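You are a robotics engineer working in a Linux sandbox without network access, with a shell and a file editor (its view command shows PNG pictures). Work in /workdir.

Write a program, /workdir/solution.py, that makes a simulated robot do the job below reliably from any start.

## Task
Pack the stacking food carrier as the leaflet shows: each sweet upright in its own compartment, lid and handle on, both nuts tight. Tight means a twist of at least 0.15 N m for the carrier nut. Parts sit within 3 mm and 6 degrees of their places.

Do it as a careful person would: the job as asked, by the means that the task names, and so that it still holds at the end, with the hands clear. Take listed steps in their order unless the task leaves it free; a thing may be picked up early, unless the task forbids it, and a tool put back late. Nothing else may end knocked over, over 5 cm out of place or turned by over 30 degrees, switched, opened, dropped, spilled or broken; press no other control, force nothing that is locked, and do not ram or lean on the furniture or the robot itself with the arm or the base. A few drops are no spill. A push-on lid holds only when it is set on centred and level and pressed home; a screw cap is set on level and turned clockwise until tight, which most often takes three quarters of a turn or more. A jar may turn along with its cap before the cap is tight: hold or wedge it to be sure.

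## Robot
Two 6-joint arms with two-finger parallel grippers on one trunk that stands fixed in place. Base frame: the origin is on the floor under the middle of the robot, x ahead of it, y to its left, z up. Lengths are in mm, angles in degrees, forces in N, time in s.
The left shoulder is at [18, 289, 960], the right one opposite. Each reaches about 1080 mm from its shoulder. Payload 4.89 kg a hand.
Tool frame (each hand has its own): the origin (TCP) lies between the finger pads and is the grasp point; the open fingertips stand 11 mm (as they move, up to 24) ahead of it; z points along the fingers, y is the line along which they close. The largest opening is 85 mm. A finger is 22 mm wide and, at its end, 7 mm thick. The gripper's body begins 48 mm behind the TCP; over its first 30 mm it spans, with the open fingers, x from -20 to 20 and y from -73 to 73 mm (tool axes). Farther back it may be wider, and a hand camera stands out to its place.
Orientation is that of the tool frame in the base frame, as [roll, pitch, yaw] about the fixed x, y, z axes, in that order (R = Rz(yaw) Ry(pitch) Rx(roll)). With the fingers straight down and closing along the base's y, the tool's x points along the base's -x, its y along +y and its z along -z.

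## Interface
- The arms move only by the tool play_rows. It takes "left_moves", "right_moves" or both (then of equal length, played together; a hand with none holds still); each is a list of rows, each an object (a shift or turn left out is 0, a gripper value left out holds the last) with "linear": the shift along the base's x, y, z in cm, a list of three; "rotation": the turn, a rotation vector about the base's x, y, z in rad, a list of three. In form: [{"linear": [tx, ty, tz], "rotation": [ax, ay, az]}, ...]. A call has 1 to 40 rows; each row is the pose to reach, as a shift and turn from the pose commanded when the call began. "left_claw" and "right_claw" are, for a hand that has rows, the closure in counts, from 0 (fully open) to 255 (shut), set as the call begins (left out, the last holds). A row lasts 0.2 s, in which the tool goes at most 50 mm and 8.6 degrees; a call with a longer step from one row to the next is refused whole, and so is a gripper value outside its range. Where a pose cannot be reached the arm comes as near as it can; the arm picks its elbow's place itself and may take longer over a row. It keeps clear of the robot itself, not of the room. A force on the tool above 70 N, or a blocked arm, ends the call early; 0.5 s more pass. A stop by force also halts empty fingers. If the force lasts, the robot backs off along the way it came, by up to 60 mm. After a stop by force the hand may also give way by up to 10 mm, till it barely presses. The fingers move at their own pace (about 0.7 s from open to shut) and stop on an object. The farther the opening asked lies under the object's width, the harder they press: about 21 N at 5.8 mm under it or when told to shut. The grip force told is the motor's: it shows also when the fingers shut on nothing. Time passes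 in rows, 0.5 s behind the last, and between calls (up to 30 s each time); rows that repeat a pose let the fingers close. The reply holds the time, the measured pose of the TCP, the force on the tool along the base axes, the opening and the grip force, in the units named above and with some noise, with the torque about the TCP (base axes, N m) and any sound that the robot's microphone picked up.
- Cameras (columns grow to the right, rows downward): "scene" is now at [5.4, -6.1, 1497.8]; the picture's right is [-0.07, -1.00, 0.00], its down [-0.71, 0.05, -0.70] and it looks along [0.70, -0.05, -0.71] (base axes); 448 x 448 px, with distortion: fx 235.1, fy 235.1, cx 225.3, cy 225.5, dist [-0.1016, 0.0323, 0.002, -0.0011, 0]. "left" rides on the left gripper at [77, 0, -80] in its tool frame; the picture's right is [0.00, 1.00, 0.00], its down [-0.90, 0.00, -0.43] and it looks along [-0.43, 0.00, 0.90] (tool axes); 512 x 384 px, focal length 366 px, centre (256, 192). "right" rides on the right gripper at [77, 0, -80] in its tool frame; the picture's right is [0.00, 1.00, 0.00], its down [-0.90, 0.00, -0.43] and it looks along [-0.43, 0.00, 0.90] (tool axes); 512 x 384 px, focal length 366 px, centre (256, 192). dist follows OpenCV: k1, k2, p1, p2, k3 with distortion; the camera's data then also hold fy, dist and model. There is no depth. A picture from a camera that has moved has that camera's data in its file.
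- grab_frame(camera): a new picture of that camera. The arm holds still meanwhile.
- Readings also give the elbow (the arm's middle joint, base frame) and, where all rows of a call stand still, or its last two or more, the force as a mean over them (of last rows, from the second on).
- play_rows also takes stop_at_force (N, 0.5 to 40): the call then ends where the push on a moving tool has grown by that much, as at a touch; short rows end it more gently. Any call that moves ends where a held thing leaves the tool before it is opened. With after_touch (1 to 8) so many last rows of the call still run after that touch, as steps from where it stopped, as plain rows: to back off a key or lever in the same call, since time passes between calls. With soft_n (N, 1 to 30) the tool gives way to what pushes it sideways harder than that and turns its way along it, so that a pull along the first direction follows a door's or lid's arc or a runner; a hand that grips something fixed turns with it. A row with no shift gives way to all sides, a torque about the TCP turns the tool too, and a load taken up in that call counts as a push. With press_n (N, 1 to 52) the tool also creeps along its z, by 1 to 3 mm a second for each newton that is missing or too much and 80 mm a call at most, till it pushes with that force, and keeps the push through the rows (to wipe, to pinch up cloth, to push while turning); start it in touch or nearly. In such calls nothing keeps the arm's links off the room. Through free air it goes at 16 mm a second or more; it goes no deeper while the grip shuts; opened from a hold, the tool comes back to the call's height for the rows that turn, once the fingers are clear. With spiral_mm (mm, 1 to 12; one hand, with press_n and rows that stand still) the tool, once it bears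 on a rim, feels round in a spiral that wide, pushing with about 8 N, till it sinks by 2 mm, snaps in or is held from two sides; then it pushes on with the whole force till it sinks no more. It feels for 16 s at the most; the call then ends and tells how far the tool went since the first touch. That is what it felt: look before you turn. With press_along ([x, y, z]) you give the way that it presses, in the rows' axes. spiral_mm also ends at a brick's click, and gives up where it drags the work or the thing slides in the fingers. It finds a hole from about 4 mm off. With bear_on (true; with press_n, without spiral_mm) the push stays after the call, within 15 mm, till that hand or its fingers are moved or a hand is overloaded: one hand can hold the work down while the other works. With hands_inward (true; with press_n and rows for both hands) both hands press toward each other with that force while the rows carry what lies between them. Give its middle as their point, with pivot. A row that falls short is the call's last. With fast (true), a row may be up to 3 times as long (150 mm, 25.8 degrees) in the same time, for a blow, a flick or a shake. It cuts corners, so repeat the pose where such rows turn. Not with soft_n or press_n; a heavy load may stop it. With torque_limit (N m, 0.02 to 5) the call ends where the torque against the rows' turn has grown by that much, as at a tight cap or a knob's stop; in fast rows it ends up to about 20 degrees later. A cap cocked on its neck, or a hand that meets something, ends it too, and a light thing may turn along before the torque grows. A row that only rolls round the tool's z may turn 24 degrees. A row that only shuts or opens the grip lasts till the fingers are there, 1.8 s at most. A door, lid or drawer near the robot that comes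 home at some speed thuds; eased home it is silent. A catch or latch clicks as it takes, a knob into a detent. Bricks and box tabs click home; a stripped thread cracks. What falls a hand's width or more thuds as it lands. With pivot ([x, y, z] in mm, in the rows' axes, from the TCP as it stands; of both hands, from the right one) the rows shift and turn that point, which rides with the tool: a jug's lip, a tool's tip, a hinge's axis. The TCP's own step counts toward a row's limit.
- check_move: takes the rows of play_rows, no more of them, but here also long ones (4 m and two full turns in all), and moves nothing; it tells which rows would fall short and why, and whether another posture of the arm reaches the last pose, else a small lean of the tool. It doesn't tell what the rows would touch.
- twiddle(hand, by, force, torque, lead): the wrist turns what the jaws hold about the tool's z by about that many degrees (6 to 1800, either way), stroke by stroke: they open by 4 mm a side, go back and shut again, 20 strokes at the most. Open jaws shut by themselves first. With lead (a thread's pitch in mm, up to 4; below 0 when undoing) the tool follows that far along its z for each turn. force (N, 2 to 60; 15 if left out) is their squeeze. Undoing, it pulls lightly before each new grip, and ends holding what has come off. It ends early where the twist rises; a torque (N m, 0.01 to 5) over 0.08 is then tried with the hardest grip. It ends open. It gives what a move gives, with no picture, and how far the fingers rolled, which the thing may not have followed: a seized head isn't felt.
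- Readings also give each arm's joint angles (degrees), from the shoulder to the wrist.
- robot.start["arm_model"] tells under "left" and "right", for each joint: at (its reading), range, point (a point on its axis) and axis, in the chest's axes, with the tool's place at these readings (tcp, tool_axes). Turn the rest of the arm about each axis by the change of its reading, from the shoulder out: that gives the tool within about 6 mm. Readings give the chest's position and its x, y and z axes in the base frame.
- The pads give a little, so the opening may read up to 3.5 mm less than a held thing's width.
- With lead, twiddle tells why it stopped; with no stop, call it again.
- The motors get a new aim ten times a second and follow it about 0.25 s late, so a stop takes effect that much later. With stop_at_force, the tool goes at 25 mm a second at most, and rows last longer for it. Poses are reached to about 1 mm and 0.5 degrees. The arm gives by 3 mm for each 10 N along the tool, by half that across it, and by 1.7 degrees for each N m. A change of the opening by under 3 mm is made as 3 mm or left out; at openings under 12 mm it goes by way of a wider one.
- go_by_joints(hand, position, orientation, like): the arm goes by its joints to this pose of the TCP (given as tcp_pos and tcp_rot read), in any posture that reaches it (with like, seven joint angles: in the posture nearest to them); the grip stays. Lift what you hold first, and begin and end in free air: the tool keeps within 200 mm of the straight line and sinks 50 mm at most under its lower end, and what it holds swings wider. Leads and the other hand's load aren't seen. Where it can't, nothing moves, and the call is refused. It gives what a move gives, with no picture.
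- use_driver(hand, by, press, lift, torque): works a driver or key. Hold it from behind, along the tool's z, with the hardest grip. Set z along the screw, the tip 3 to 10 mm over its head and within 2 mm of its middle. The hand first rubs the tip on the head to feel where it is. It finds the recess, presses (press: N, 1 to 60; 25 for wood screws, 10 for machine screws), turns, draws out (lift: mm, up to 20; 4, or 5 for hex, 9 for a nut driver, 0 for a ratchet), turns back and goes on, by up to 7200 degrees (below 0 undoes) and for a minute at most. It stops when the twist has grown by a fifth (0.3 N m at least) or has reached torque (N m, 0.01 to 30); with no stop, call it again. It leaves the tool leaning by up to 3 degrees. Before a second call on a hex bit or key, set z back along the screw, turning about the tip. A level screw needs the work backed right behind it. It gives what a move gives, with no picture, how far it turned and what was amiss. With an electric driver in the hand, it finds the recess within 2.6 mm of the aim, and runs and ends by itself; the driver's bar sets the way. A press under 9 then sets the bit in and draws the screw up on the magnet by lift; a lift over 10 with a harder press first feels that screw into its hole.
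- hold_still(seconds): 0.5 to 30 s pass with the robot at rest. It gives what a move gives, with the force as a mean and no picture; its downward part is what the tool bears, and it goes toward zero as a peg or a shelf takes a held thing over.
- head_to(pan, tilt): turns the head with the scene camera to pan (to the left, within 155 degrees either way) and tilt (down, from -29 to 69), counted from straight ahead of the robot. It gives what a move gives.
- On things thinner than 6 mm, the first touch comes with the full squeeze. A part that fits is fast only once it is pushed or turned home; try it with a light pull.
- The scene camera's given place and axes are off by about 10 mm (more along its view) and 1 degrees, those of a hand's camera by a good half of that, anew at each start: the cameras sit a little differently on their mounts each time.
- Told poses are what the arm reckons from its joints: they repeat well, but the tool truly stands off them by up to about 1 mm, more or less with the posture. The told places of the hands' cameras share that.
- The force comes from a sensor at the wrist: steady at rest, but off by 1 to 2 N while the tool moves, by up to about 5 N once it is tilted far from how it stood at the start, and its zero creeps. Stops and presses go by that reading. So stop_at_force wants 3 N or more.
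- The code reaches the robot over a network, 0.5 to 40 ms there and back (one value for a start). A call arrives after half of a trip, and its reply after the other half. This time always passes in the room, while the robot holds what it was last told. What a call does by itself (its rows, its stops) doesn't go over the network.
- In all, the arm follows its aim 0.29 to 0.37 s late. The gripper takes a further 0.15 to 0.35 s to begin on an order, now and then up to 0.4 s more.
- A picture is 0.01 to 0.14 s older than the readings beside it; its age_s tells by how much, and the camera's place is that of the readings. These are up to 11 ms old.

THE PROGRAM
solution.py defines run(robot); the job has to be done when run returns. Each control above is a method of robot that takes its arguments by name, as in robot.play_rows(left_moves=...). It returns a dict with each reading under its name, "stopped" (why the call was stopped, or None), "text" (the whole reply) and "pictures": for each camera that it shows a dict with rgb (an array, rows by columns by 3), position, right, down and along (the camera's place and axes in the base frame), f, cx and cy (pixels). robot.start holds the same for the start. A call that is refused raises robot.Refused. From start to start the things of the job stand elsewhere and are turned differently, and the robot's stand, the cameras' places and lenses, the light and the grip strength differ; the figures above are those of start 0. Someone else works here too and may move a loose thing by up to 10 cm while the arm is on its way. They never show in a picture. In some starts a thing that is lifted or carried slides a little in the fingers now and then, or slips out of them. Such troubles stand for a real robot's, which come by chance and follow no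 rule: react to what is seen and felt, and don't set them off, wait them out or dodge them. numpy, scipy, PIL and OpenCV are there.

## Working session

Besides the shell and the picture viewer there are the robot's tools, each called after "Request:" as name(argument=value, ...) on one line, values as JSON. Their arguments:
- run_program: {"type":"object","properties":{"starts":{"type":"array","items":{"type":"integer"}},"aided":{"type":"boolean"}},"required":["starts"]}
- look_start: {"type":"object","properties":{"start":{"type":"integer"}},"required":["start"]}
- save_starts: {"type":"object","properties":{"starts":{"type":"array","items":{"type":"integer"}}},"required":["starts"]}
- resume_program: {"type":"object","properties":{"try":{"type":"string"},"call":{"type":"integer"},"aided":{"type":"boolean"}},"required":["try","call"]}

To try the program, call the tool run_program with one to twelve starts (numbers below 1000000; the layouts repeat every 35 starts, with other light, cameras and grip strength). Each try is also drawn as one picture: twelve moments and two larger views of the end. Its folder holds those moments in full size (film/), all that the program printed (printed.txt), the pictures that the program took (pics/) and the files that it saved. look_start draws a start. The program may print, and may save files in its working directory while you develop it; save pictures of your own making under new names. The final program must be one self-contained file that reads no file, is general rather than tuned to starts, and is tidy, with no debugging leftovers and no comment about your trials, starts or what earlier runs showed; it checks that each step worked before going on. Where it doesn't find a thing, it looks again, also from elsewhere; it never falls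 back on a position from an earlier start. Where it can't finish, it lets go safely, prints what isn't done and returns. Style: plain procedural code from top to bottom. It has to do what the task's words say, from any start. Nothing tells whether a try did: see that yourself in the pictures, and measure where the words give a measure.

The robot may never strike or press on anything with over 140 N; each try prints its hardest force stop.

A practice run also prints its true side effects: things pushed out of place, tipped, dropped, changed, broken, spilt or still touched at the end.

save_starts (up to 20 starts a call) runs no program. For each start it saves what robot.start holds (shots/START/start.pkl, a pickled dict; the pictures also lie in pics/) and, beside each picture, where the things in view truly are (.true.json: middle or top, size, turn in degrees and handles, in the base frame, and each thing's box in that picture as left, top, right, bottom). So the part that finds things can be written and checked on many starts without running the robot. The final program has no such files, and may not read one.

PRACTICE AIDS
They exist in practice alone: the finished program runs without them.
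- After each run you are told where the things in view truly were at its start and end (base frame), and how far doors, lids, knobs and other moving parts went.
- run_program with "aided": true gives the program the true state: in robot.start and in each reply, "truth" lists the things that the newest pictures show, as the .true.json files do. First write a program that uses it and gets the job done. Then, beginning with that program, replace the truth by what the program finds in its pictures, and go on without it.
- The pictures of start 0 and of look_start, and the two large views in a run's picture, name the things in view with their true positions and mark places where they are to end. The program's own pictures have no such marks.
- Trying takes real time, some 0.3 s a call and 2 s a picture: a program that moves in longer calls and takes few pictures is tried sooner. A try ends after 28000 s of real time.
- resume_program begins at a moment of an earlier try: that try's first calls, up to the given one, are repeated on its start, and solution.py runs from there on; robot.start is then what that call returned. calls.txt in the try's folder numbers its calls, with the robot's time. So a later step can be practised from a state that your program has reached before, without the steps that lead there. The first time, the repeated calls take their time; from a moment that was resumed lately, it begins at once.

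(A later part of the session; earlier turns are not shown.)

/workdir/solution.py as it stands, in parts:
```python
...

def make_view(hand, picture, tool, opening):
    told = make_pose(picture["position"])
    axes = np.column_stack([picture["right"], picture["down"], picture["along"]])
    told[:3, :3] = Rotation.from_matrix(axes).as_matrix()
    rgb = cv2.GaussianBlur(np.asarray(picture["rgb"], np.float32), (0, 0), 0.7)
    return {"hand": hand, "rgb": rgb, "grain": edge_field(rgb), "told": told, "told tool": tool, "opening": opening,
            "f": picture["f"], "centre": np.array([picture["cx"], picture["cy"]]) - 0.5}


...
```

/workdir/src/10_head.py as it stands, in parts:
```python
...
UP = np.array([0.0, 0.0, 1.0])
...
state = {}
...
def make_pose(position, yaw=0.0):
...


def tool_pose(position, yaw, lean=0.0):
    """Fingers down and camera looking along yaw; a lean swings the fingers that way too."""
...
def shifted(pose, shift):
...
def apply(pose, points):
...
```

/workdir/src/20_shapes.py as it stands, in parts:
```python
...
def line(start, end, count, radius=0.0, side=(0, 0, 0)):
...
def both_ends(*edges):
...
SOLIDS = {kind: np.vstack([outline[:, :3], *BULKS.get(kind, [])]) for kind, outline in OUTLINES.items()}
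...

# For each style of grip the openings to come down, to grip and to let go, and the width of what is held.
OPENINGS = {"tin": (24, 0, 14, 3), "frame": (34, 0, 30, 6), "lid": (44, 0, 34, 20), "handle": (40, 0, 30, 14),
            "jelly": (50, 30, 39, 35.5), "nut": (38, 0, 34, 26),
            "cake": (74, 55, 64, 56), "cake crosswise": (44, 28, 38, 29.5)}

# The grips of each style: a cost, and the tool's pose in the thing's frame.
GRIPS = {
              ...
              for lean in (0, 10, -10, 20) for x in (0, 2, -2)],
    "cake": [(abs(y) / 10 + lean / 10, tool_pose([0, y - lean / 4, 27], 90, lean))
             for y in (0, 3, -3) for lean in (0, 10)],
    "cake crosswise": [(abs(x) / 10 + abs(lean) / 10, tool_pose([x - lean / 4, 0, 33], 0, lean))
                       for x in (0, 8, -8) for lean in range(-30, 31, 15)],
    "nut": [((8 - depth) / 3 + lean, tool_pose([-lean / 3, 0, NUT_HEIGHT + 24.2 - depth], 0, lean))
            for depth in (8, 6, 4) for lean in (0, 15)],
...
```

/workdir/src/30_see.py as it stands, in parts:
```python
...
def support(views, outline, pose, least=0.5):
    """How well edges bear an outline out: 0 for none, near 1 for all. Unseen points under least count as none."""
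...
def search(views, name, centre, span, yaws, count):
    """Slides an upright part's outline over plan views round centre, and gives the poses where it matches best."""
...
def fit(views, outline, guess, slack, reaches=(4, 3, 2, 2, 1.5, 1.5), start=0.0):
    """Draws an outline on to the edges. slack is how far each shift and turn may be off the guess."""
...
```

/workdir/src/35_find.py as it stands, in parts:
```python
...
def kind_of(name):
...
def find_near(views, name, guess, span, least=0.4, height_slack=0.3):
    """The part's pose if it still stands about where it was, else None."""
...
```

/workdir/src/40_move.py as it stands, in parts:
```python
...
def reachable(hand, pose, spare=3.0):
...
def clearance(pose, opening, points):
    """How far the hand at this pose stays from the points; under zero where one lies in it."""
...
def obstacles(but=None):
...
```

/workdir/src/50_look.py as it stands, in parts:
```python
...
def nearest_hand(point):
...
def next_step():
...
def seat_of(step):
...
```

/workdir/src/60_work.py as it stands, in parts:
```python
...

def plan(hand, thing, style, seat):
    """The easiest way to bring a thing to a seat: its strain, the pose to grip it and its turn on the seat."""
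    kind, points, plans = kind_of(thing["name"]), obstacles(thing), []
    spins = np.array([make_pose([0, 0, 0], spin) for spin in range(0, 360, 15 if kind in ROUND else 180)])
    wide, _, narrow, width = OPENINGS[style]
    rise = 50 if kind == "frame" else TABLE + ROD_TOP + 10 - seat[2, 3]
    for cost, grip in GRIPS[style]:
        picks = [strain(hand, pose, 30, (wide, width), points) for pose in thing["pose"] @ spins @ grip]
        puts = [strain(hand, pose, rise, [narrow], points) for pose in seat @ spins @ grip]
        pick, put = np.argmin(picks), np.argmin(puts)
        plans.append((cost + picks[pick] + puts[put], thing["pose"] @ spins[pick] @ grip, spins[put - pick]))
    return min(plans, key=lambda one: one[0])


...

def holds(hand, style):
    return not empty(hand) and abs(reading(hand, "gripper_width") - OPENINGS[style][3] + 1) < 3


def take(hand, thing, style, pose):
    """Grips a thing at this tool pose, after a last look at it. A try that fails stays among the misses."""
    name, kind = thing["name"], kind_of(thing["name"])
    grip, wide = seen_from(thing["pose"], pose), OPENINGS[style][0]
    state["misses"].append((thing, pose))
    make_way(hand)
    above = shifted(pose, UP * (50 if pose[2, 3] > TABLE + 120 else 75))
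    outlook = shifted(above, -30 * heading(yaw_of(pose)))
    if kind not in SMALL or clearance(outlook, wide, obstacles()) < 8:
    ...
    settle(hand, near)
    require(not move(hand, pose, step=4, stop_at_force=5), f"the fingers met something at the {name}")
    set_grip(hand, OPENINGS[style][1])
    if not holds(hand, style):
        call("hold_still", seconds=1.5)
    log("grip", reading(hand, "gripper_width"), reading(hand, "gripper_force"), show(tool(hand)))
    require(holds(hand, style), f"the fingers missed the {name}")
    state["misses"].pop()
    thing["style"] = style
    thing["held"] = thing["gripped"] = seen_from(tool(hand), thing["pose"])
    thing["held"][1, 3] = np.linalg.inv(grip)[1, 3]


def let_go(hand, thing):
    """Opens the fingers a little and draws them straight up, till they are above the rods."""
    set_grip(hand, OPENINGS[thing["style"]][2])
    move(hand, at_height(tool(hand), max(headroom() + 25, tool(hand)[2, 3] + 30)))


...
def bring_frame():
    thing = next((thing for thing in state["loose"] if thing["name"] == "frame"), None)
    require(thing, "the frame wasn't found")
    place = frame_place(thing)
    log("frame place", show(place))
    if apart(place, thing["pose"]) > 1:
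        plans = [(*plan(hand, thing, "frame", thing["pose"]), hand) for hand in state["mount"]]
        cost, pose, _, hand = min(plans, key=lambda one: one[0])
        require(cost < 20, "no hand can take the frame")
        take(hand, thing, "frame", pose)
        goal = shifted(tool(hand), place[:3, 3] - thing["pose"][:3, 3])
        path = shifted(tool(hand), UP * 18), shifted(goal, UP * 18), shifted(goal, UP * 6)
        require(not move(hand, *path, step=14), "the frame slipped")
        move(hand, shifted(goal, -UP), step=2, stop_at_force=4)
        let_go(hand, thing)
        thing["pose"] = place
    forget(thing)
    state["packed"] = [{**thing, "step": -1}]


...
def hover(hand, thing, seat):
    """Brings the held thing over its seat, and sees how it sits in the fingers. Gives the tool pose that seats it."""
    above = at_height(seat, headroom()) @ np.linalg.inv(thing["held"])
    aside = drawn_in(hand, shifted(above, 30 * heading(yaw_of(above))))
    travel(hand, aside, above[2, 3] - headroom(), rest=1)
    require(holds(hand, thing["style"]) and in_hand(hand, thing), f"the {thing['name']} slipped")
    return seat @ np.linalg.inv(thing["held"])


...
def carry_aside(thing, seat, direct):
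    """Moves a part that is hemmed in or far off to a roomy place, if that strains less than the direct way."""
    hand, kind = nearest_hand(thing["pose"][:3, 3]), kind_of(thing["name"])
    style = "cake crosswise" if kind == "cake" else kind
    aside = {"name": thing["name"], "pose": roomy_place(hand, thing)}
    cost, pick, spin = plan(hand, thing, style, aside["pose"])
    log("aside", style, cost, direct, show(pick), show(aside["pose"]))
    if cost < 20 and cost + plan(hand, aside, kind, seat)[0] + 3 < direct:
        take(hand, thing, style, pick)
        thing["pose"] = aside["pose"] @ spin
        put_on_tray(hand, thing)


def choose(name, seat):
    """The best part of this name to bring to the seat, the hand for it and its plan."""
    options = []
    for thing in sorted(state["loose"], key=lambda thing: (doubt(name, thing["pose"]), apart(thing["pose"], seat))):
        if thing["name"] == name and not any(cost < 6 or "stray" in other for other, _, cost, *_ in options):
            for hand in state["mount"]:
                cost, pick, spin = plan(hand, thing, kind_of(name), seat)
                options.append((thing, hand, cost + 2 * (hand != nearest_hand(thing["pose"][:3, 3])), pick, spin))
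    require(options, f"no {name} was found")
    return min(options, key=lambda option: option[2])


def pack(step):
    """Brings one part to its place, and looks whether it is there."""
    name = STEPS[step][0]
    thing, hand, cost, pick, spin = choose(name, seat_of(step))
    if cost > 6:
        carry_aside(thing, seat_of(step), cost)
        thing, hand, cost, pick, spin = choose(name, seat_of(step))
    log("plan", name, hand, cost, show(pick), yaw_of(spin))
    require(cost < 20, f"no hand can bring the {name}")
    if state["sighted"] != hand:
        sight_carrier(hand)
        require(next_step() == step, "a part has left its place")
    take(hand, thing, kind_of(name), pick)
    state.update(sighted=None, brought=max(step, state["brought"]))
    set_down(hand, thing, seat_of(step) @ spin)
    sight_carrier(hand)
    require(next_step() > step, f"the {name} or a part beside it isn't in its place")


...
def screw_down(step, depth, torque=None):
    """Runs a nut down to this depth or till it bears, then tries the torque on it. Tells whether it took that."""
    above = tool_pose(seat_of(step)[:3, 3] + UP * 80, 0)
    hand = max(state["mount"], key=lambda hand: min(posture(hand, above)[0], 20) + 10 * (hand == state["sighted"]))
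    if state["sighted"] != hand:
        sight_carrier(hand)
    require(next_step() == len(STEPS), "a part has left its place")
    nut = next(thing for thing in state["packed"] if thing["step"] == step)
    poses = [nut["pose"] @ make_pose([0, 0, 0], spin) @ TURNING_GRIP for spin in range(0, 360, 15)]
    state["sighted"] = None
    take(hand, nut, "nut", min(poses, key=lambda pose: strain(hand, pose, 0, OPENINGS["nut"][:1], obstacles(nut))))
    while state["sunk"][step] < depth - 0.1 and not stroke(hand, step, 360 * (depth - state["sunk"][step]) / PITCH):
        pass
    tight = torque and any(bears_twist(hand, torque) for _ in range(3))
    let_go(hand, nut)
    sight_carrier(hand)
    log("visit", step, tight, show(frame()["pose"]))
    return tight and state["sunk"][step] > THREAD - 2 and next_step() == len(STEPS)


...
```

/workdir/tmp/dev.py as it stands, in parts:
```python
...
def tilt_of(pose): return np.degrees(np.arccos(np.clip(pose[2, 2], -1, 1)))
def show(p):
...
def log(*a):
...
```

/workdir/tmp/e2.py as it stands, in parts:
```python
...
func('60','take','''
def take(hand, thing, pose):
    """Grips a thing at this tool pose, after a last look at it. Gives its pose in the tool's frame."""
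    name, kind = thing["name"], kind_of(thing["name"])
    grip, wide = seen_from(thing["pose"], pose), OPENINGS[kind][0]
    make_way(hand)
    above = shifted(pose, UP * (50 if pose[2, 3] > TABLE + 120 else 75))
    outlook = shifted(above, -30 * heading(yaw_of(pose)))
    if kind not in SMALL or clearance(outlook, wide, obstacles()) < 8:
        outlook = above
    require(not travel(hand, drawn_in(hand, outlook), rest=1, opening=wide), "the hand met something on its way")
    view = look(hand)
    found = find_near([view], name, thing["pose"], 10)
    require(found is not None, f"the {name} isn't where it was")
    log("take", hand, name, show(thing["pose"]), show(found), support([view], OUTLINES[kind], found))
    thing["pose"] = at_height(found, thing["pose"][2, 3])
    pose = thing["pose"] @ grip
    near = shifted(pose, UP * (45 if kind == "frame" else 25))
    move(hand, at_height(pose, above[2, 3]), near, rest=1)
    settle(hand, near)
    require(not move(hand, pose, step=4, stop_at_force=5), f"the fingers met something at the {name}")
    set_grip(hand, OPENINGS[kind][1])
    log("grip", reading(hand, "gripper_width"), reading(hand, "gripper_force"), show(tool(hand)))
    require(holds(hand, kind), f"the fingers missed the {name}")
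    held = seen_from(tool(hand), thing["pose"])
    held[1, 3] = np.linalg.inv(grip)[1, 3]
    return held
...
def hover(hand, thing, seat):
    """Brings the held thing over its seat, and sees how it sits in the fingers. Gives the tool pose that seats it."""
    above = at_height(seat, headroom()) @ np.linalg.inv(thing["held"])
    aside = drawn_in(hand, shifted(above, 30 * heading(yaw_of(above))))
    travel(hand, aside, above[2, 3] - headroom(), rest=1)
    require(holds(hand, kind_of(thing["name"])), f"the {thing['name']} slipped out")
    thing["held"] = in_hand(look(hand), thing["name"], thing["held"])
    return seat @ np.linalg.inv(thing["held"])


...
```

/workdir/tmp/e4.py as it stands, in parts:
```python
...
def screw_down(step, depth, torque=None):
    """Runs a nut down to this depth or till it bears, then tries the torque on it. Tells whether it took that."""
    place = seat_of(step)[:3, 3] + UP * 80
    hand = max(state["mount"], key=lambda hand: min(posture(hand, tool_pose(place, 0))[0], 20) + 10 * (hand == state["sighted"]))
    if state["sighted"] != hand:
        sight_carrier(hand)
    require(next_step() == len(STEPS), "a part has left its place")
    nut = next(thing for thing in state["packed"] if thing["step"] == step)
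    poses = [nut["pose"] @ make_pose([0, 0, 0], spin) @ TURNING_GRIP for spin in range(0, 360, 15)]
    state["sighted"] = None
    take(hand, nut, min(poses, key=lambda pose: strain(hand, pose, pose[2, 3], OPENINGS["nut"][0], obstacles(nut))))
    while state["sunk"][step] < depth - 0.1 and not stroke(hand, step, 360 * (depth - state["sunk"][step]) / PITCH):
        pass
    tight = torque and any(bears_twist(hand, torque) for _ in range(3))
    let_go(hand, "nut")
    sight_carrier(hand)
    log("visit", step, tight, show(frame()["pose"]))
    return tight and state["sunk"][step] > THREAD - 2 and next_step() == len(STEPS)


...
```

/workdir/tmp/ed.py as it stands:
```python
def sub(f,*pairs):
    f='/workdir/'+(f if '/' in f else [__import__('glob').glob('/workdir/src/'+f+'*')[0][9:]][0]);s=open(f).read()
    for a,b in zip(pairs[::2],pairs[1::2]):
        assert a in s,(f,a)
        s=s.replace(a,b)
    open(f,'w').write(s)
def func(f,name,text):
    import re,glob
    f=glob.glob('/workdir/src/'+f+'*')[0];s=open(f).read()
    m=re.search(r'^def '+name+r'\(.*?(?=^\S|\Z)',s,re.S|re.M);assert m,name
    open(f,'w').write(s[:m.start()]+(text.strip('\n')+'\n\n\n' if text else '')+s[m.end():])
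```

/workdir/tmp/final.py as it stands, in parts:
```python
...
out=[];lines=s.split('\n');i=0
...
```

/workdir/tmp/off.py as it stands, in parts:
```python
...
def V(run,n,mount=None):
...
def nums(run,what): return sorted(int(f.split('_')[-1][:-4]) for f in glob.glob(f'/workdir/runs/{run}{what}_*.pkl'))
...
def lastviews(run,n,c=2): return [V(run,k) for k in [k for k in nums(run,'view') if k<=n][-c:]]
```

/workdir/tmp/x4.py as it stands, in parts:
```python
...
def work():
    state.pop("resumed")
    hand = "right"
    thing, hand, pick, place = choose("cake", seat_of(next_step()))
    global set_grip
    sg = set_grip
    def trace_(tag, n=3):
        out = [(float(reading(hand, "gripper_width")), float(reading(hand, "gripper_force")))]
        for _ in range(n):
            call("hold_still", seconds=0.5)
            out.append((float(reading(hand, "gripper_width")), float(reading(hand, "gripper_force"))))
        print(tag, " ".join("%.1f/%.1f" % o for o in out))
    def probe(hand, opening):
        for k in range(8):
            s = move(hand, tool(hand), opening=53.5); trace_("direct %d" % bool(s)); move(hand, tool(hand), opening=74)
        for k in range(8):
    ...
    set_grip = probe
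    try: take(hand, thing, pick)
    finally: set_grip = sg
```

Request:
run_program(starts=[0,3,4,44], aided=true)

```text
start 0: the program ran to its end; ended at 302 s after 249 calls; force stops 0; side effects: none; picture: runs/033_start0/film.png
truly, at the start (base frame, mm): carrier frame middle [865.0, -50.0, 803.0], turned -179.0 degrees; blue carrier tin middle [747.0, 167.0, 746.0], turned -48.0 degrees; yellow carrier tin middle [754.0, 299.0, 746.0], turned -48.0 degrees; white carrier tin middle [890.0, 159.0, 746.0], turned -48.0 degrees; carrier lid middle [898.0, 291.0, 738.0], turned -93.0 degrees; carrier handle middle [916.0, -311.0, 751.0], turned -90.0 degrees; green jelly mould middle [693.0, -247.0, 738.0], turned -90.0 degrees; green jelly mould middle [693.0, -313.0, 738.0], turned -90.0 degrees; green jelly mould middle [693.0, -379.0, 738.0], turned -90.0 degrees; green jelly mould middle [693.0, -445.0, 738.0], turned -90.0 degrees; pink jelly mould middle [761.0, -247.0, 738.0], turned -90.0 degrees; pink jelly mould middle [774.0, -309.0, 738.0], turned 83.0 degrees; pink jelly mould middle [761.0, -379.0, 738.0], turned -90.0 degrees; pink jelly mould middle [861.0, -507.0, 734.0], turned 95.0 degrees; layer cake middle [838.0, -261.0, 737.0], turned -90.0 degrees; layer cake middle [833.0, -374.0, 737.0], turned 37.0 degrees
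truly, at the end (base frame, mm): carrier frame middle [865.0, -50.0, 803.0], turned -179.0 degrees; blue carrier tin middle [747.0, 167.0, 746.0], turned -48.0 degrees; yellow carrier tin middle [754.0, 299.0, 746.0], turned -48.0 degrees; white carrier tin middle [890.0, 159.0, 746.0], turned -48.0 degrees; carrier lid middle [898.0, 291.0, 738.0], turned -93.0 degrees; carrier handle middle [916.0, -311.0, 751.0], turned -90.0 degrees; green jelly mould middle [693.0, -247.0, 738.0], turned -90.0 degrees; green jelly mould middle [693.0, -313.0, 738.0], turned -90.0 degrees; green jelly mould middle [693.0, -379.0, 738.0], turned -90.0 degrees; green jelly mould middle [693.0, -445.0, 738.0], turned -90.0 degrees; pink jelly mould middle [761.0, -247.0, 738.0], turned -90.0 degrees; pink jelly mould middle [774.0, -309.0, 738.0], turned 83.0 degrees; pink jelly mould middle [761.0, -379.0, 738.0], turned -90.0 degrees; pink jelly mould middle [861.0, -507.0, 734.0], turned 95.0 degrees; layer cake middle [839.0, -260.0, 737.0], turned -90.0 degrees; layer cake middle [779.0, -436.0, 737.0], turned 37.0 degrees
The carrier is packed and both nuts are tight.
sim 302 real 350 calls 249

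start 3: the program ran to its end; ended at 299 s after 249 calls; force stops 0; side effects: rt lapis0 broken; picture: runs/033_start3/film.png
truly, at the start (base frame, mm): carrier frame middle [909.0, 86.0, 803.0], turned -90.0 degrees; blue carrier tin middle [743.0, 312.0, 746.0], turned -46.0 degrees; yellow carrier tin middle [745.0, 444.0, 746.0], turned -46.0 degrees; white carrier tin middle [887.0, 309.0, 746.0], turned -46.0 degrees; carrier lid middle [889.0, 441.0, 738.0], turned -91.0 degrees; carrier handle middle [916.0, -211.0, 751.0], turned -90.0 degrees; green jelly mould middle [693.0, -147.0, 738.0], turned -90.0 degrees; green jelly mould middle [693.0, -213.0, 738.0], turned -90.0 degrees; green jelly mould middle [693.0, -279.0, 738.0], turned -90.0 degrees; green jelly mould middle [687.0, -352.0, 738.0], turned -128.0 degrees; pink jelly mould middle [761.0, -147.0, 738.0], turned -90.0 degrees; pink jelly mould middle [752.0, -224.0, 738.0], turned 115.0 degrees; pink jelly mould middle [804.0, -409.0, 734.0], turned -164.0 degrees; pink jelly mould middle [770.0, -292.0, 738.0], turned 117.0 degrees; layer cake middle [838.0, -161.0, 737.0], turned -90.0 degrees; layer cake middle [844.0, -259.0, 737.0], turned -41.0 degrees
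truly, at the end (base frame, mm): carrier frame middle [909.0, 86.0, 803.0], turned -90.0 degrees; blue carrier tin middle [743.0, 312.0, 746.0], turned -46.0 degrees; yellow carrier tin middle [745.0, 444.0, 746.0], turned -46.0 degrees; white carrier tin middle [887.0, 309.0, 746.0], turned -46.0 degrees; carrier lid middle [889.0, 441.0, 738.0], turned -91.0 degrees; carrier handle middle [916.0, -211.0, 751.0], turned -90.0 degrees; green jelly mould middle [693.0, -147.0, 738.0], turned -90.0 degrees; green jelly mould middle [693.0, -213.0, 738.0], turned -90.0 degrees; green jelly mould middle [693.0, -279.0, 738.0], turned -90.0 degrees; green jelly mould middle [687.0, -352.0, 738.0], turned -128.0 degrees; pink jelly mould middle [761.0, -147.0, 738.0], turned -90.0 degrees; pink jelly mould middle [752.0, -224.0, 738.0], turned 115.0 degrees; pink jelly mould middle [804.0, -409.0, 734.0], turned -164.0 degrees; pink jelly mould middle [770.0, -292.0, 738.0], turned 117.0 degrees; layer cake middle [839.0, -162.0, 737.0], turned -90.0 degrees; layer cake middle [843.0, -260.0, 737.0], turned -41.0 degrees
The carrier is packed and both nuts are tight.
sim 299 real 407 calls 249

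start 4: the program ran to its end; ended at 300 s after 248 calls; force stops 0; side effects: none; picture: runs/033_start4/film.png
truly, at the start (base frame, mm): carrier frame middle [919.0, 114.0, 803.0], turned 58.0 degrees; blue carrier tin middle [802.0, 339.0, 746.0], turned -39.0 degrees; yellow carrier tin middle [788.0, 471.0, 746.0], turned -39.0 degrees; white carrier tin middle [945.0, 354.0, 746.0], turned -39.0 degrees; carrier lid middle [932.0, 485.0, 738.0], turned -84.0 degrees; carrier handle middle [955.0, -141.0, 751.0], turned -86.0 degrees; green jelly mould middle [728.0, -93.0, 738.0], turned -86.0 degrees; green jelly mould middle [915.0, -202.0, 738.0], turned 100.0 degrees; green jelly mould middle [735.0, -176.0, 738.0], turned -132.0 degrees; green jelly mould middle [846.0, -297.0, 738.0], turned 26.0 degrees; pink jelly mould middle [795.0, -89.0, 738.0], turned -86.0 degrees; pink jelly mould middle [819.0, -191.0, 738.0], turned 102.0 degrees; pink jelly mould middle [780.0, -284.0, 738.0], turned 24.0 degrees; pink jelly mould middle [732.0, -361.0, 734.0], turned -65.0 degrees; layer cake middle [873.0, -97.0, 737.0], turned -86.0 degrees; layer cake middle [956.0, -279.0, 737.0], turned 170.0 degrees
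truly, at the end (base frame, mm): carrier frame middle [919.0, 114.0, 803.0], turned 58.0 degrees; blue carrier tin middle [802.0, 339.0, 746.0], turned -39.0 degrees; yellow carrier tin middle [788.0, 471.0, 746.0], turned -39.0 degrees; white carrier tin middle [945.0, 354.0, 746.0], turned -39.0 degrees; carrier lid middle [932.0, 485.0, 738.0], turned -84.0 degrees; carrier handle middle [955.0, -141.0, 751.0], turned -86.0 degrees; green jelly mould middle [728.0, -93.0, 738.0], turned -86.0 degrees; green jelly mould middle [915.0, -202.0, 738.0], turned 100.0 degrees; green jelly mould middle [735.0, -176.0, 738.0], turned -132.0 degrees; green jelly mould middle [846.0, -297.0, 738.0], turned 26.0 degrees; pink jelly mould middle [795.0, -89.0, 738.0], turned -86.0 degrees; pink jelly mould middle [819.0, -191.0, 738.0], turned 102.0 degrees; pink jelly mould middle [780.0, -284.0, 738.0], turned 24.0 degrees; pink jelly mould middle [732.0, -361.0, 734.0], turned -65.0 degrees; layer cake middle [872.0, -96.0, 737.0], turned -86.0 degrees; layer cake middle [957.0, -279.0, 737.0], turned 170.0 degrees
The carrier is packed and both nuts are tight.
sim 300 real 416 calls 248

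start 44: the program ran to its end; ended at 294 s after 249 calls; force stops 0; side effects: none; picture: runs/033_start44/film.png
truly, at the start (base frame, mm): carrier frame middle [769.0, 116.0, 803.0], turned 59.0 degrees; blue carrier tin middle [694.0, 362.0, 746.0], turned -52.0 degrees; yellow carrier tin middle [709.0, 493.0, 746.0], turned -52.0 degrees; white carrier tin middle [837.0, 345.0, 746.0], turned -52.0 degrees; carrier lid middle [852.0, 476.0, 738.0], turned -97.0 degrees; carrier handle middle [869.0, -158.0, 751.0], turned -92.0 degrees; green jelly mould middle [636.0, -93.0, 738.0], turned -91.0 degrees; green jelly mould middle [628.0, -170.0, 738.0], turned 38.0 degrees; green jelly mould middle [635.0, -225.0, 738.0], turned -91.0 degrees; green jelly mould middle [634.0, -291.0, 738.0], turned -91.0 degrees; pink jelly mould middle [704.0, -94.0, 738.0], turned -91.0 degrees; pink jelly mould middle [754.0, -351.0, 734.0], turned 93.0 degrees; pink jelly mould middle [703.0, -226.0, 738.0], turned -91.0 degrees; pink jelly mould middle [697.0, -363.0, 734.0], turned 60.0 degrees; layer cake middle [781.0, -109.0, 737.0], turned -91.0 degrees; layer cake middle [796.0, -229.0, 737.0], turned -95.0 degrees
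truly, at the end (base frame, mm): carrier frame middle [769.0, 116.0, 803.0], turned 59.0 degrees; blue carrier tin middle [694.0, 362.0, 746.0], turned -52.0 degrees; yellow carrier tin middle [709.0, 493.0, 746.0], turned -52.0 degrees; white carrier tin middle [837.0, 345.0, 746.0], turned -52.0 degrees; carrier lid middle [852.0, 476.0, 738.0], turned -97.0 degrees; carrier handle middle [869.0, -158.0, 751.0], turned -92.0 degrees; green jelly mould middle [636.0, -93.0, 738.0], turned -91.0 degrees; green jelly mould middle [628.0, -170.0, 738.0], turned 38.0 degrees; green jelly mould middle [635.0, -225.0, 738.0], turned -91.0 degrees; green jelly mould middle [634.0, -291.0, 738.0], turned -91.0 degrees; pink jelly mould middle [704.0, -94.0, 738.0], turned -91.0 degrees; pink jelly mould middle [754.0, -351.0, 734.0], turned 93.0 degrees; pink jelly mould middle [703.0, -226.0, 738.0], turned -91.0 degrees; pink jelly mould middle [697.0, -363.0, 734.0], turned 60.0 degrees; layer cake middle [818.0, -158.0, 737.0], turned -87.0 degrees; layer cake middle [796.0, -231.0, 737.0], turned -95.0 degrees
The carrier is packed and both nuts are tight.
sim 294 real 304 calls 249
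```

```bash
cd /workdir && python tmp/rec.py 033
```

```text
start0/ 0 A -0.7 -0.2 2.0sL 29.1/2.3 0.5s 31.1/0.0 0.5s 28.3/0.4
start0/ 1 A 0.1 0.1 2.1sL 28.8/0.1 0.5s 28.8/0.8 0.5s 28.8/1.2
start0/ 3 A 0.3 0.0 2.0sL 30.0/1.4 0.5s 28.8/1.2 0.5s 28.8/0.7
start0/ 5 A 0.7 -0.4 1.9sL 28.3/0.1 0.5s 28.8/1.0 0.5s 28.8/0.9
start0/ 7 A 0.6 -0.2 2.0sL 28.3/0.1 0.5s 28.8/0.5 0.5s 28.8/1.1
start0/ 9 A -0.4 -0.1 2.0sL 28.3/0.5 0.5s 28.3/0.4 0.5s 28.8/1.2
start0/ 11 A -0.5 -0.5 1.9sL 28.3/0.1 0.5s 28.8/0.9 0.5s 29.1/1.0
start0/ 13 A 0.5 0.1 2.1sL 28.3/0.1 0.5s 28.8/0.8 0.5s 28.3/1.0
start0/ 14 A 0.5 0.4 2.0sL 28.3/0.5 0.5s 28.8/0.7 0.5s 28.8/0.0
start0/ 16 A -0.6 -0.5 1.9sL 28.3/0.1 0.5s 28.8/1.2 0.5s 28.8/0.7
start0/ 18 A -0.7 -0.7 1.8sL 28.3/0.2 0.5s 28.8/0.8 0.5s 28.8/0.6
start0/ 20 A 0.3 -0.2 1.9sL 28.3/0.1 0.5s 28.8/1.2 0.5s 28.8/1.0
start0/ 22 A -0.3 -0.7 1.4s 23.2/9.6 0.5s 28.8/1.6 0.5s 28.8/1.0
start3/ 0 A 0.8 -0.3 1.5s 27.3/3.9 0.5s 27.3/3.3 0.5s 27.3/4.1
start3/ 1 A -1.5 0.3 1.9sL 28.5/0.1 0.5s 28.9/0.8 0.5s 28.9/0.9
start3/ 28 B -0.0 -0.5 1.9sL 29.6/0.0 0.5s 29.6/0.2 0.5s 29.6/0.1
start4/ 3 A 0.4 0.3 1.9sL 28.8/1.7 0.5s 28.8/1.8 0.5s 28.8/1.9
start4/ 18 A 0.0 -0.2 1.9s 28.0/0.3 0.5s 28.8/2.2 0.5s 28.8/1.8
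start4/ 21 A -1.2 -0.4 2.1sL 29.2/2.6 0.5s 28.8/1.9 0.5s 28.8/2.5
start4/ 25 B 0.7 -0.4 2.0sL 29.5/0.2 0.5s 29.5/0.0 0.5s 29.5/0.1
start44 27 B 0.8 0.5 1.8sL 29.2/0.0 0.5s 29.6/0.2 0.5s 29.6/0.6
A 96 bad 18.0 peak 9.6 force [0.  0.9 4.1] dur [1.2 1.3 2. ]
B 96 bad 3.0 peak 2.7 force [0.  0.1 1.9] dur [1.2  1.3  1.45]
```

```bash
cd /workdir && cat > tmp/rec2.py <<'E'
import pickle,glob,sys
for f in sorted(glob.glob(f'runs/{sys.argv[1]}_*/rec.pkl')):
    R=pickle.load(open(f,'rb'))
    for M in sys.argv[2]:
        print(f[9:16],M,' '.join('%s%.1f/%.1f'%('L'*any(t[2] for t in tr),tr[-1][3],(tr[-1][4]+tr[-2][4])/2) for ci,m,off,yw,tr in R if m==M))
E
python tmp/rec2.py 033 A; python tmp/rec2.py 032 A
```

```text
start0/ A L28.3/0.2 L28.8/1.0 28.3/1.3 L28.8/0.9 28.3/0.9 L28.8/0.9 28.3/1.4 L28.8/0.8 28.3/1.0 L28.8/0.8 28.3/0.9 L29.1/0.9 28.3/0.9 L28.3/0.9 L28.8/0.3 28.3/0.9 L28.8/0.9 28.3/1.2 L28.8/0.7 28.3/1.4 L28.8/1.1 28.3/0.8 28.8/1.3 28.3/1.0
start3/ A 27.3/3.7 L28.9/0.9 28.1/0.6 28.5/0.9 28.9/1.1 28.1/0.9 28.5/1.1 28.9/1.0 28.1/0.7 28.5/0.8 28.9/0.6 28.5/1.1 28.5/1.1 28.9/0.4 28.5/0.9 28.5/1.2 28.9/0.3 28.1/1.0 28.5/1.0 28.9/0.7 28.1/0.8 28.5/1.1 28.9/0.7 28.1/0.6
start4/ A 28.8/1.9 28.8/2.1 28.5/2.0 L28.8/1.9 28.8/2.1 28.5/1.8 28.8/1.9 28.8/1.9 28.5/2.4 28.8/2.1 28.8/2.2 28.5/2.5 28.8/1.8 28.8/1.8 28.5/2.2 28.8/2.0 28.8/2.1 28.5/2.0 28.8/2.0 28.8/1.7 28.5/2.0 L28.8/2.2 28.8/2.2 28.5/2.4
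start44 A 27.9/0.1 27.9/0.2 27.9/0.1 27.9/0.1 27.9/0.1 27.9/0.1 27.9/0.0 27.9/0.2 27.9/0.1 27.9/0.1 27.9/0.0 27.9/0.1 27.9/0.1 27.9/0.1 27.9/0.1 27.9/0.0 27.9/0.1 27.9/0.2 27.9/0.1 27.9/0.1 27.9/0.1 27.9/0.1 27.9/0.1 27.9/0.1
start0/ A 54.0/2.2 55.7/1.6 55.7/1.5 53.5/2.8 55.2/1.9 55.2/1.5 53.2/2.3 L55.7/1.5
start1/ A 53.6/2.9 L55.1/1.7 54.7/1.6 54.7/1.8 55.4/1.4 55.1/1.1 53.6/2.0 54.7/1.6
start2/ A 54.4/1.9 54.4/1.9 54.4/1.8 55.3/1.5 53.6/2.8 55.3/1.4 L54.7/1.8 54.4/1.6
start3/ A L55.4/0.9 L55.0/0.9 53.0/2.2 53.8/1.8 53.0/2.7 55.4/1.1 L55.0/1.2 53.8/1.8
start4/ A L55.2/1.8 55.5/1.5 55.5/1.5 55.5/1.4 55.2/1.1 L55.2/1.5 55.5/1.4 55.2/1.3
start5/ A L55.2/1.9 54.8/0.9 54.8/1.6 53.5/1.5 55.6/1.6 55.2/1.2 53.1/1.7 55.2/0.9
```

```bash
cd /workdir && cat > tmp/dent.py <<'E'
exec(open('/workdir/tmp/off.py').read())
def cake(l,w):
    a,b=l/2,w/2
    return both_ends(line((-a, b, 25), (a, b, 25), 24, side=(0, -1, 0)), line((a, -b, 25), (a, b, 25), 13, side=(-1, 0, 0)),line((-a, b, 21.4), (a, b, 21.4), 24, side=(0, 1, 0)), line((a, -b, 21.4), (a, b, 21.4), 13, side=(1, 0, 0)))
def size(views,t):
    g=make_pose([*t['centre'][:2],t['foot_top_z'][0]],t['yaw'])
    p=find_near(views,'cake',g,5,0.2)
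    if p is None: return None
    l,w=60,32
    def sc(l,w):
        o=cake(l,w);return max(support(views,o,fit(views,o,p@make_pose([dx,dy,0]),[3,3,0,0,0,3],(2,1.5,1.5))) for dx,dy in((0,0),(1,0),(-1,0),(0,1),(0,-1)))
    l=max(np.arange(54,62,.25),key=lambda l:sc(l,w)); w=max(np.arange(27,34,.25),key=lambda w:sc(l,w))
    return '%.2f x %.2f (%.2f)'%(l,w,sc(l,w))
if len(sys.argv)>2:
    for n in sys.argv[2:]:
        v=V(sys.argv[1]+'/',n);print(n,[size([v],t) for t in v['truth'] if 'cake' in t['name']])
else:
    for d in sorted(glob.glob('/workdir/runs/'+sys.argv[1])):
        L=[l for l in open(d+'/log.txt') if 'seated cake' in l]
        if not L: continue
        r=d.split('/')[-1]+'/';vs=lastviews(r,int(L[-1][1:].split()[0]))
        print(r,[size(vs,t) for t in vs[0]['truth'] if 'cake' in t['name']])
E
python tmp/dent.py 031_start44 365 381; python tmp/dent.py 025_start23 298;  python tmp/dent.py '02[468]_start*'
```

```text
365 [None, '58.00 x 31.50 (0.93)']
381 [None, '60.25 x 28.50 (0.94)']
298 [None, '60.00 x 31.00 (0.96)']
024_start17/ ['59.50 x 31.50 (0.92)', '59.75 x 31.50 (0.95)']
024_start18/ ['59.75 x 31.50 (0.92)', '59.50 x 31.00 (0.94)']
024_start20/ ['60.75 x 31.75 (0.96)', '59.00 x 30.75 (0.92)']
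024_start21/ ['60.25 x 31.50 (0.91)', '59.25 x 31.50 (0.90)']
024_start22/ ['59.75 x 31.50 (0.89)', '59.50 x 32.75 (0.93)']
024_start23/ ['60.25 x 31.00 (0.92)', '59.25 x 31.50 (0.94)']
024_start24/ ['60.00 x 31.25 (0.92)', '60.00 x 31.75 (0.93)']
024_start25/ ['60.00 x 30.75 (0.86)', '59.25 x 31.25 (0.90)']
024_start27/ ['60.00 x 31.00 (0.92)', '59.75 x 31.75 (0.93)']
024_start28/ ['60.00 x 30.75 (0.95)', '60.25 x 30.75 (0.91)']
024_start29/ ['59.25 x 32.25 (0.92)', '60.00 x 31.25 (0.94)']
026_start30/ ['59.00 x 30.75 (0.93)', '59.50 x 30.50 (0.94)']
026_start31/ ['60.50 x 31.50 (0.90)', '59.00 x 31.75 (0.91)']
026_start32/ ['60.25 x 31.00 (0.91)', '59.50 x 31.25 (0.93)']
026_start33/ ['59.50 x 31.50 (0.86)', '59.50 x 31.50 (0.91)']
026_start34/ ['59.50 x 32.00 (0.93)', '59.75 x 32.75 (0.94)']
026_start36/ ['59.25 x 31.25 (0.94)', '59.50 x 31.00 (0.95)']
026_start37/ ['60.50 x 32.00 (0.92)', '59.25 x 31.50 (0.93)']
026_start39/ ['60.25 x 31.00 (0.81)', '59.25 x 30.75 (0.88)']
026_start40/ ['59.50 x 31.00 (0.93)', '59.00 x 30.75 (0.95)']
026_start41/ ['59.50 x 32.00 (0.91)', '59.25 x 31.75 (0.92)']
026_start54/ ['60.00 x 31.50 (0.92)', '59.50 x 31.50 (0.94)']
026_start57/ ['60.00 x 31.00 (0.91)', '59.25 x 31.25 (0.95)']
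028_start43/ ['60.25 x 30.75 (0.92)', '59.50 x 31.75 (0.93)']
028_start44/ ['59.75 x 31.25 (0.89)', None]
028_start45/ ['60.25 x 32.50 (0.93)', '59.75 x 31.50 (0.92)']
028_start47/ ['60.00 x 32.00 (0.86)', '59.75 x 31.00 (0.91)']
028_start48/ ['60.50 x 31.00 (0.92)', '59.75 x 31.25 (0.95)']
028_start50/ ['60.00 x 32.50 (0.90)', '59.25 x 31.25 (0.93)']
028_start51/ ['60.00 x 31.50 (0.94)', '60.00 x 31.75 (0.95)']
028_start56/ ['59.00 x 31.25 (0.90)', '60.50 x 31.00 (0.92)']
028_start61/ ['59.75 x 31.50 (0.89)', '60.00 x 31.50 (0.89)']
028_start66/ ['60.00 x 31.75 (0.92)', '60.00 x 31.50 (0.91)']
028_start70/ ['60.75 x 31.25 (0.91)', '58.50 x 31.00 (0.93)']
028_start73/ ['59.75 x 31.75 (0.93)', '59.25 x 31.75 (0.95)']
```

```bash
cd /workdir && cat > tmp/k1.py <<'E'
exec(open('/workdir/tmp/off.py').read())
for d in sorted(glob.glob('/workdir/runs/02[23468]_start*')):
    r=d.split('/')[-1]+'/'
    for n in nums(r,'state'):
        s=pickle.load(open(f'{d}/state_{n}.pkl','rb'))
        if len(s['packed'])==12: break
    else: continue
    state.update(s);state['misses']=[]
    for t in [t for t in state['loose'] if t['name']=='cake']:
        h=nearest_hand(t['pose'][:3,3]);pts=obstacles(t)
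        def gap(wide,zs,ys,pts=pts):
            ps=[t['pose']@make_pose([0,0,0],sp)@tool_pose([0,y-lean/4,z],90,lean) for z in zs for y in ys for lean in (0,10) for sp in (0,180)]
            return max([min(clearance(p,o,pts) for o in (wide,56)) for p in ps if reachable(h,shifted(p,UP*30))],default=-99)
        g=gap(74,[27],(0,3,-3))
        if g<4:
            who=min([o for o in state['loose']+state['packed'] if o is not t],key=lambda o:gap(74,[27],(0,3,-3),apply(o['pose'],SOLIDS[kind_of(o['name'])])))
            print(r,show(t['pose']),who['name'],'%.1f | 66: %.1f | 66 y6: %.1f | 66 z31: %.1f z35: %.1f | z35 y9: %.1f | 74 z35: %.1f'%(g,gap(66,[27],(0,3,-3)),gap(66,[27],(0,3,-3,6,-6)),gap(66,[31],(0,3,-3)),gap(66,[35],(0,3,-3)),gap(66,[35],(0,3,-3,6,-6,9,-9)),gap(74,[35],(0,3,-3))))
E
python tmp/k1.py
```

```text
022_start1/ (905.7 -308.1 724.0 y22.1 t0.0) handle -2.6 | 66: -2.9 | 66 y6: -2.9 | 66 z31: -0.7 z35: 2.8 | z35 y9: 3.6 | 74 z35: 2.8
022_start4/ (956.1 -279.0 724.0 y169.9 t0.0) tray 1.0 | 66: 0.5 | 66 y6: 0.9 | 66 z31: 4.1 z35: 7.6 | z35 y9: 8.2 | 74 z35: 7.6
023_start15/ (808.3 -228.9 724.0 y43.8 t0.0) handle 1.4 | 66: 5.1 | 66 y6: 5.7 | 66 z31: 5.6 z35: 7.7 | z35 y9: 9.9 | 74 z35: 7.7
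023_start6/ (855.7 -304.8 724.0 y26.2 t0.0) handle -1.3 | 66: -2.4 | 66 y6: -1.9 | 66 z31: 0.4 z35: 3.6 | z35 y9: 4.5 | 74 z35: 3.6
023_start9/ (797.6 -229.7 724.0 y85.2 t0.0) nut 2.7 | 66: 2.0 | 66 y6: 2.4 | 66 z31: 5.3 z35: 7.8 | z35 y9: 8.4 | 74 z35: 6.6
024_start22/ (908.9 -229.7 724.0 y11.4 t0.0) handle -4.8 | 66: -5.1 | 66 y6: -4.6 | 66 z31: -1.9 z35: 2.1 | z35 y9: 2.1 | 74 z35: 2.0
024_start25/ (725.1 -201.2 724.0 y92.2 t0.0) cake 1.3 | 66: 5.3 | 66 y6: 5.4 | 66 z31: 5.3 z35: 5.3 | z35 y9: 5.6 | 74 z35: 1.3
024_start25/ (749.9 -268.2 724.0 y-0.1 t0.0) handle -5.9 | 66: -5.9 | 66 y6: -5.9 | 66 z31: -1.9 z35: 2.1 | z35 y9: 2.3 | 74 z35: -0.2
024_start27/ (854.4 -287.8 724.0 y25.0 t0.0) handle -1.2 | 66: -1.8 | 66 y6: -1.8 | 66 z31: 1.6 z35: 4.5 | z35 y9: 5.3 | 74 z35: 4.5
026_start36/ (905.3 -307.6 724.0 y22.4 t0.0) handle -1.3 | 66: -2.3 | 66 y6: -1.6 | 66 z31: 0.4 z35: 3.6 | z35 y9: 4.6 | 74 z35: 3.6
026_start39/ (958.2 -278.3 724.0 y170.0 t0.0) tray 3.3 | 66: 2.4 | 66 y6: 2.8 | 66 z31: 5.8 z35: 9.4 | z35 y9: 9.9 | 74 z35: 9.7
026_start41/ (855.3 -306.6 724.0 y26.1 t0.0) handle -1.2 | 66: -2.2 | 66 y6: -1.9 | 66 z31: 0.8 z35: 4.1 | z35 y9: 5.0 | 74 z35: 4.1
026_start57/ (909.1 -229.5 724.0 y12.4 t0.0) handle -4.6 | 66: -5.0 | 66 y6: -4.5 | 66 z31: -1.9 z35: 2.1 | z35 y9: 2.1 | 74 z35: 2.1
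028_start44/ (794.5 -229.6 724.0 y85.7 t0.0) nut 2.7 | 66: 2.0 | 66 y6: 2.4 | 66 z31: 5.3 z35: 7.8 | z35 y9: 8.4 | 74 z35: 6.7
028_start50/ (807.8 -228.8 724.0 y43.9 t0.0) handle 1.2 | 66: 4.9 | 66 y6: 5.4 | 66 z31: 5.4 z35: 7.5 | z35 y9: 9.7 | 74 z35: 7.5
```

```bash
cd /workdir && python - <<'E'
import glob,re,numpy as np,collections
S=collections.defaultdict(list)
for f in sorted(glob.glob('runs/02[468]_start*/log.txt')):
    name=None
    for l in open(f):
        m=re.search(r'take \w+ (.*?) \(',l)
        if m: name=m.group(1).split()[-1]
        if 'in hand' in l:
            v=[float(x) for x in re.findall(r'-?\d+\.?\d*',l.split('in hand')[1])]
            a,b=v[:7],v[7:]
            s=b if b[6]>a[6]+.06 or b[2]>2 else a
            S[name].append(s[2])
            if s[2]>1.8 or np.abs(s[3:6]).max()>4: print(f[5:16],name,s)
for k,v in S.items(): print(k,len(v),np.percentile(v,[0,10,50,90,100]))
E
grep -h -B3 "slipped" runs/02[2-8]_start*/log.txt | grep -E "STOP|TROUBLE" | cut -c1-90
```

```text
024_start18 tin [-0.04, -0.25, 3.39, -0.29, -0.45, -0.01, 0.81]
024_start20 cake [0.06, -0.0, 5.35, 0.06, 1.29, -0.09, 0.81]
024_start21 tin [-2.12, -0.82, 5.9, 0.03, 0.19, -1.69, 0.72]
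024_start24 tin [-0.11, -0.24, 4.08, -0.39, -0.73, -0.36, 0.77]
024_start26 jelly [0.0, 0.38, 5.86, -0.11, -0.17, 0.0, 0.86]
024_start27 tin [-1.94, -0.7, 4.53, 0.35, 0.04, -2.0, 0.91]
026_start30 tin [-1.91, 0.64, 4.16, -0.8, 0.82, 1.72, 0.98]
026_start30 cake [0.61, -0.0, 0.19, -0.38, -5.46, -0.25, 0.91]
026_start30 cake [0.12, 0.0, 2.79, -0.25, -0.87, -0.06, 0.88]
026_start33 cake [0.63, -0.0, -0.31, 0.03, -5.47, -0.15, 0.94]
026_start34 tin [-1.48, -0.41, 4.43, 0.77, -0.86, -1.55, 0.61]
026_start36 handle [0.14, 0.26, 3.06, -1.03, -1.26, -0.09, 0.75]
026_start57 cake [0.63, 0.0, -0.52, -0.15, -5.16, 0.22, 0.92]
028_start43 cake [0.14, -0.0, 7.01, 0.29, 0.21, -0.09, 0.74]
028_start44 cake [0.52, 0.19, 9.1, 0.34, -1.4, -0.04, 0.4]
028_start44 cake [0.6, 0.16, 11.97, 0.07, -1.92, 0.16, 0.35]
028_start44 cake [0.6, 0.12, 9.52, 0.18, -1.61, 0.04, 0.4]
028_start44 cake [0.9, 0.49, 6.93, 0.34, -7.49, 0.79, 0.49]
tin 109 [-2.84  -0.052  0.02   0.806  5.9  ]
jelly 289 [-0.64 -0.1   0.01  0.1   5.86]
cake 77 [-0.52  -0.118  0.02   1.314 11.97 ]
lid 34 [-0.95  -0.667 -0.45  -0.236 -0.13 ]
handle 39 [-3.46  -2.678 -0.04   0.08   3.06 ]
nut 71 [-2.62 -0.09 -0.03  0.05  0.09]
[349 793] STOP stopped in row 5 (right hand): the held thing left the tool;
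[349 795] TROUBLE the handle slipped out
[46 122] STOP stopped in row 4 (left hand): the held thing left the tool; 
[47 126] TROUBLE the blue tin slipped
[364 855] TROUBLE the cake slipped
[398 933] TROUBLE the cake slipped
[432 1006] TROUBLE the cake slipped
[327 755] STOP stopped in row 5 (left hand): the held thing left the tool; 
[328 759] TROUBLE the lid slipped
[298 690] STOP stopped in row 8 (right hand): the held thing left the tool;
[299 694] TROUBLE the cake slipped
```

```bash
cd /workdir && python - <<'E'
import sys; sys.path.insert(0,'tmp')
from ed import *
sub('20','''# For each style of grip the openings''','''# For each kind the openings''',
''' "nut": (38, 0, 34, 26),
            "cake": (74, 55, 64, 56), "cake crosswise": (44, 28, 38, 29.5)}''',''' "nut": (38, 0, 34, 26), "cake": (70, 55, 64, 56)}''',
'# The grips of each style:','# The grips of each kind:',
'''    "cake": [(abs(y) / 10 + lean / 10, tool_pose([0, y - lean / 4, 27], 90, lean))
             for y in (0, 3, -3) for lean in (0, 10)],
    "cake crosswise": [(abs(x) / 10 + abs(lean) / 10, tool_pose([x - lean / 4, 0, 33], 0, lean))
                       for x in (0, 8, -8) for lean in range(-30, 31, 15)],
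''','''    "cake": [(abs(y) / 10 + lean / 10 + (rise / 4) ** 2, tool_pose([0, y - lean / 4, 27 + rise], 90, lean))
             for rise in (0, 4, 8) for y in (0, 3, -3) for lean in (0, 10)],
''')
sub('60','def plan(hand, thing, style, seat):','def plan(hand, thing, seat):',
'def take(hand, thing, style, pose):','def take(hand, thing, pose):',
'''    thing["style"] = style
''','',
'OPENINGS[thing["style"]]','OPENINGS[kind_of(thing["name"])]',
'holds(hand, thing["style"])','holds(hand, kind_of(thing["name"]))',
'''    hand, kind = nearest_hand(thing["pose"][:3, 3]), kind_of(thing["name"])
    style = "cake crosswise" if kind == "cake" else kind
''','''    hand = nearest_hand(thing["pose"][:3, 3])
''','plan(hand, thing, style, aside["pose"])','plan(hand, thing, aside["pose"])','"aside", style,','"aside", thing["name"],',
'plan(hand, aside, kind, seat)','plan(hand, aside, seat)','take(hand, thing, style, pick)','take(hand, thing, pick)',
'plan(hand, thing, "frame", thing','plan(hand, thing, thing','take(hand, thing, "frame", pose)','take(hand, thing, pose)',
'plan(hand, thing, kind_of(name), seat)','plan(hand, thing, seat)','take(hand, thing, kind_of(name), pick)','take(hand, thing, pick)',
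'take(hand, nut, "nut", min','take(hand, nut, min','[style]','[kind]','holds(hand, style)','holds(hand, kind)')
E
grep -n style src/*.py; python tmp/final.py; cat > tmp/k2.py <<'E'
exec(open('/workdir/tmp/off.py').read())
for d in sorted(glob.glob('/workdir/runs/02[468]_start*')):
    r=d.split('/')[-1]+'/';out=[];done=set()
    for n in nums(r,'state'):
        s=pickle.load(open(f'{d}/state_{n}.pkl','rb'))
        if len(s['packed']) in (12,13) and len(s['packed']) not in done:
            done.add(len(s['packed']))
            state.update(s);state['misses']=[]
            t,h,c,pick,spin=choose('cake',seat_of(next_step()))
            out.append('%s %.1f z%.0f t%.0f'%(h[0],c,(pick-t['pose'])[2,3],tilt_of(-pick)))
    print(r[4:],out,end='; ')
E
python tmp/k2.py
```

```text
unused top: set()
make_view shadows {'tool'}
search unused {'score'}
1249 lines, longest 120
start17/ ['r 4.4 z27 t10', 'r 3.7 z27 t10']; start18/ ['r 4.6 z27 t0', 'r 3.6 z27 t10']; start20/ ['r 4.3 z27 t10', 'r 3.7 z27 t10']; start21/ ['r 4.3 z27 t10', 'r 4.4 z27 t0']; start22/ ['r 4.6 z27 t0', 'r 13.1 z35 t0']; start23/ ['r 4.4 z27 t0', 'r 3.8 z27 t10']; start24/ ['r 4.4 z27 t10', 'r 4.0 z27 t10']; start25/ ['r 7.3 z27 t0', 'r 14.2 z35 t10']; start26/ []; start27/ ['r 5.2 z31 t10', 'r 9.9 z35 t10']; start28/ ['r 4.8 z27 t10', 'r 4.2 z27 t0']; start29/ ['r 4.4 z27 t10', 'r 3.8 z27 t10']; start30/ ['r 4.5 z27 t0', 'r 3.6 z27 t10']; start31/ ['r 4.5 z27 t0', 'r 3.8 z27 t10']; start32/ ['r 4.5 z27 t0', 'r 3.5 z27 t10']; start33/ ['r 4.3 z27 t0', 'r 3.6 z27 t10']; start34/ ['r 4.7 z27 t10', 'r 3.7 z27 t10']; start36/ ['r 4.5 z27 t0', 'r 10.6 z35 t10']; start37/ ['r 4.3 z27 t10', 'r 5.8 z31 t10']; start39/ ['r 4.8 z27 t0', 'r 5.8 z31 t10']; start40/ ['r 4.8 z27 t0', 'r 3.8 z27 t10']; start41/ ['r 4.8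 z27 t0', 'r 10.0 z35 t10']; start54/ ['r 4.5 z27 t0', 'r 3.6 z27 t10']; start57/ ['r 4.7 z27 t0', 'r 13.1 z35 t0']; start43/ ['r 4.6 z27 t0', 'r 3.6 z27 t10']; start44/ ['r 4.6 z27 t0', 'r 6.3 z31 t10']; start45/ ['r 4.5 z27 t0', 'r 3.7 z27 t10']; start47/ ['r 4.3 z27 t0', 'r 3.6 z27 t10']; start48/ ['r 4.4 z27 t0', 'r 3.5 z27 t10']; start50/ ['r 4.5 z27 t0', 'r 6.7 z31 t10']; start51/ ['r 4.5 z27 t0', 'r 5.5 z31 t10']; start56/ ['r 4.1 z27 t10', 'r 4.5 z27 t0']; start61/ ['r 4.5 z27 t0', 'r 3.7 z27 t10']; start66/ ['r 4.4 z27 t0', 'r 3.8 z27 t10']; start70/ ['r 4.8 z27 t10', 'r 4.2 z27 t10']; start73/ ['r 4.6 z27 t0', 'r 3.7 z27 t10']; 
```

```bash
cd /workdir && python - <<'E'
import sys; sys.path.insert(0,'tmp')
from ed import *
sub('30','def make_view(hand, picture, tool, opening):','def make_view(hand, picture, tcp, opening):','"told tool": tool,','"told tool": tcp,')
E
python tmp/final.py; sed -n '/^def work/,$p' solution.py
```

```text
unused top: set()
search unused {'score'}
1249 lines, longest 120
def work():
    """Does what is left of the job, from a new look round."""
    if state["packed"]:
        sight_carrier(max(state["mount"], key=lambda hand: posture(hand, tool_pose(frame()["pose"][:3, 3], 0))[0]))
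    survey()
    if not state["packed"]:
        bring_frame()
    while next_step() < len(STEPS):
        pack(next_step())
        if state["brought"] == 0:
            for hand in HANDS:
                recalibrate(hand, last_packed("tin"))
            state["sighted"] = None
    tighten()


def attempt(action, *arguments):
    try:
        action(*arguments)
    except (RuntimeError, state["robot"].Refused) as trouble:
        print(f"Trouble: {trouble}.")
        return False
    return True


def run(robot):
    start = robot.start
    state.update(robot=robot, reply=start, mount={}, offset={hand: np.zeros(3) for hand in HANDS}, surveys=0,
                 loose=[], misses=[], packed=[], brought=-1, load=None, sighted=None,
                 sunk={step: 0.0 for step, (name, _) in enumerate(STEPS) if name == "nut"})
    state["shoulder"] = {hand: np.add(start["chest position"], start["arm_model"][hand]["point"][0]) for hand in HANDS}
    for _ in range(TRIES):
        if attempt(work):
            print("The carrier is packed and both nuts are tight.")
            break
        if state["load"]:
            attempt(put_on_tray, *state["load"])
        attempt(free_hands)
    else:
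        print("Not done: " + ", ".join([name for name, _ in STEPS[next_step():]] + ["tightening the nuts."]))
    for hand in HANDS:
        attempt(park, hand)
```

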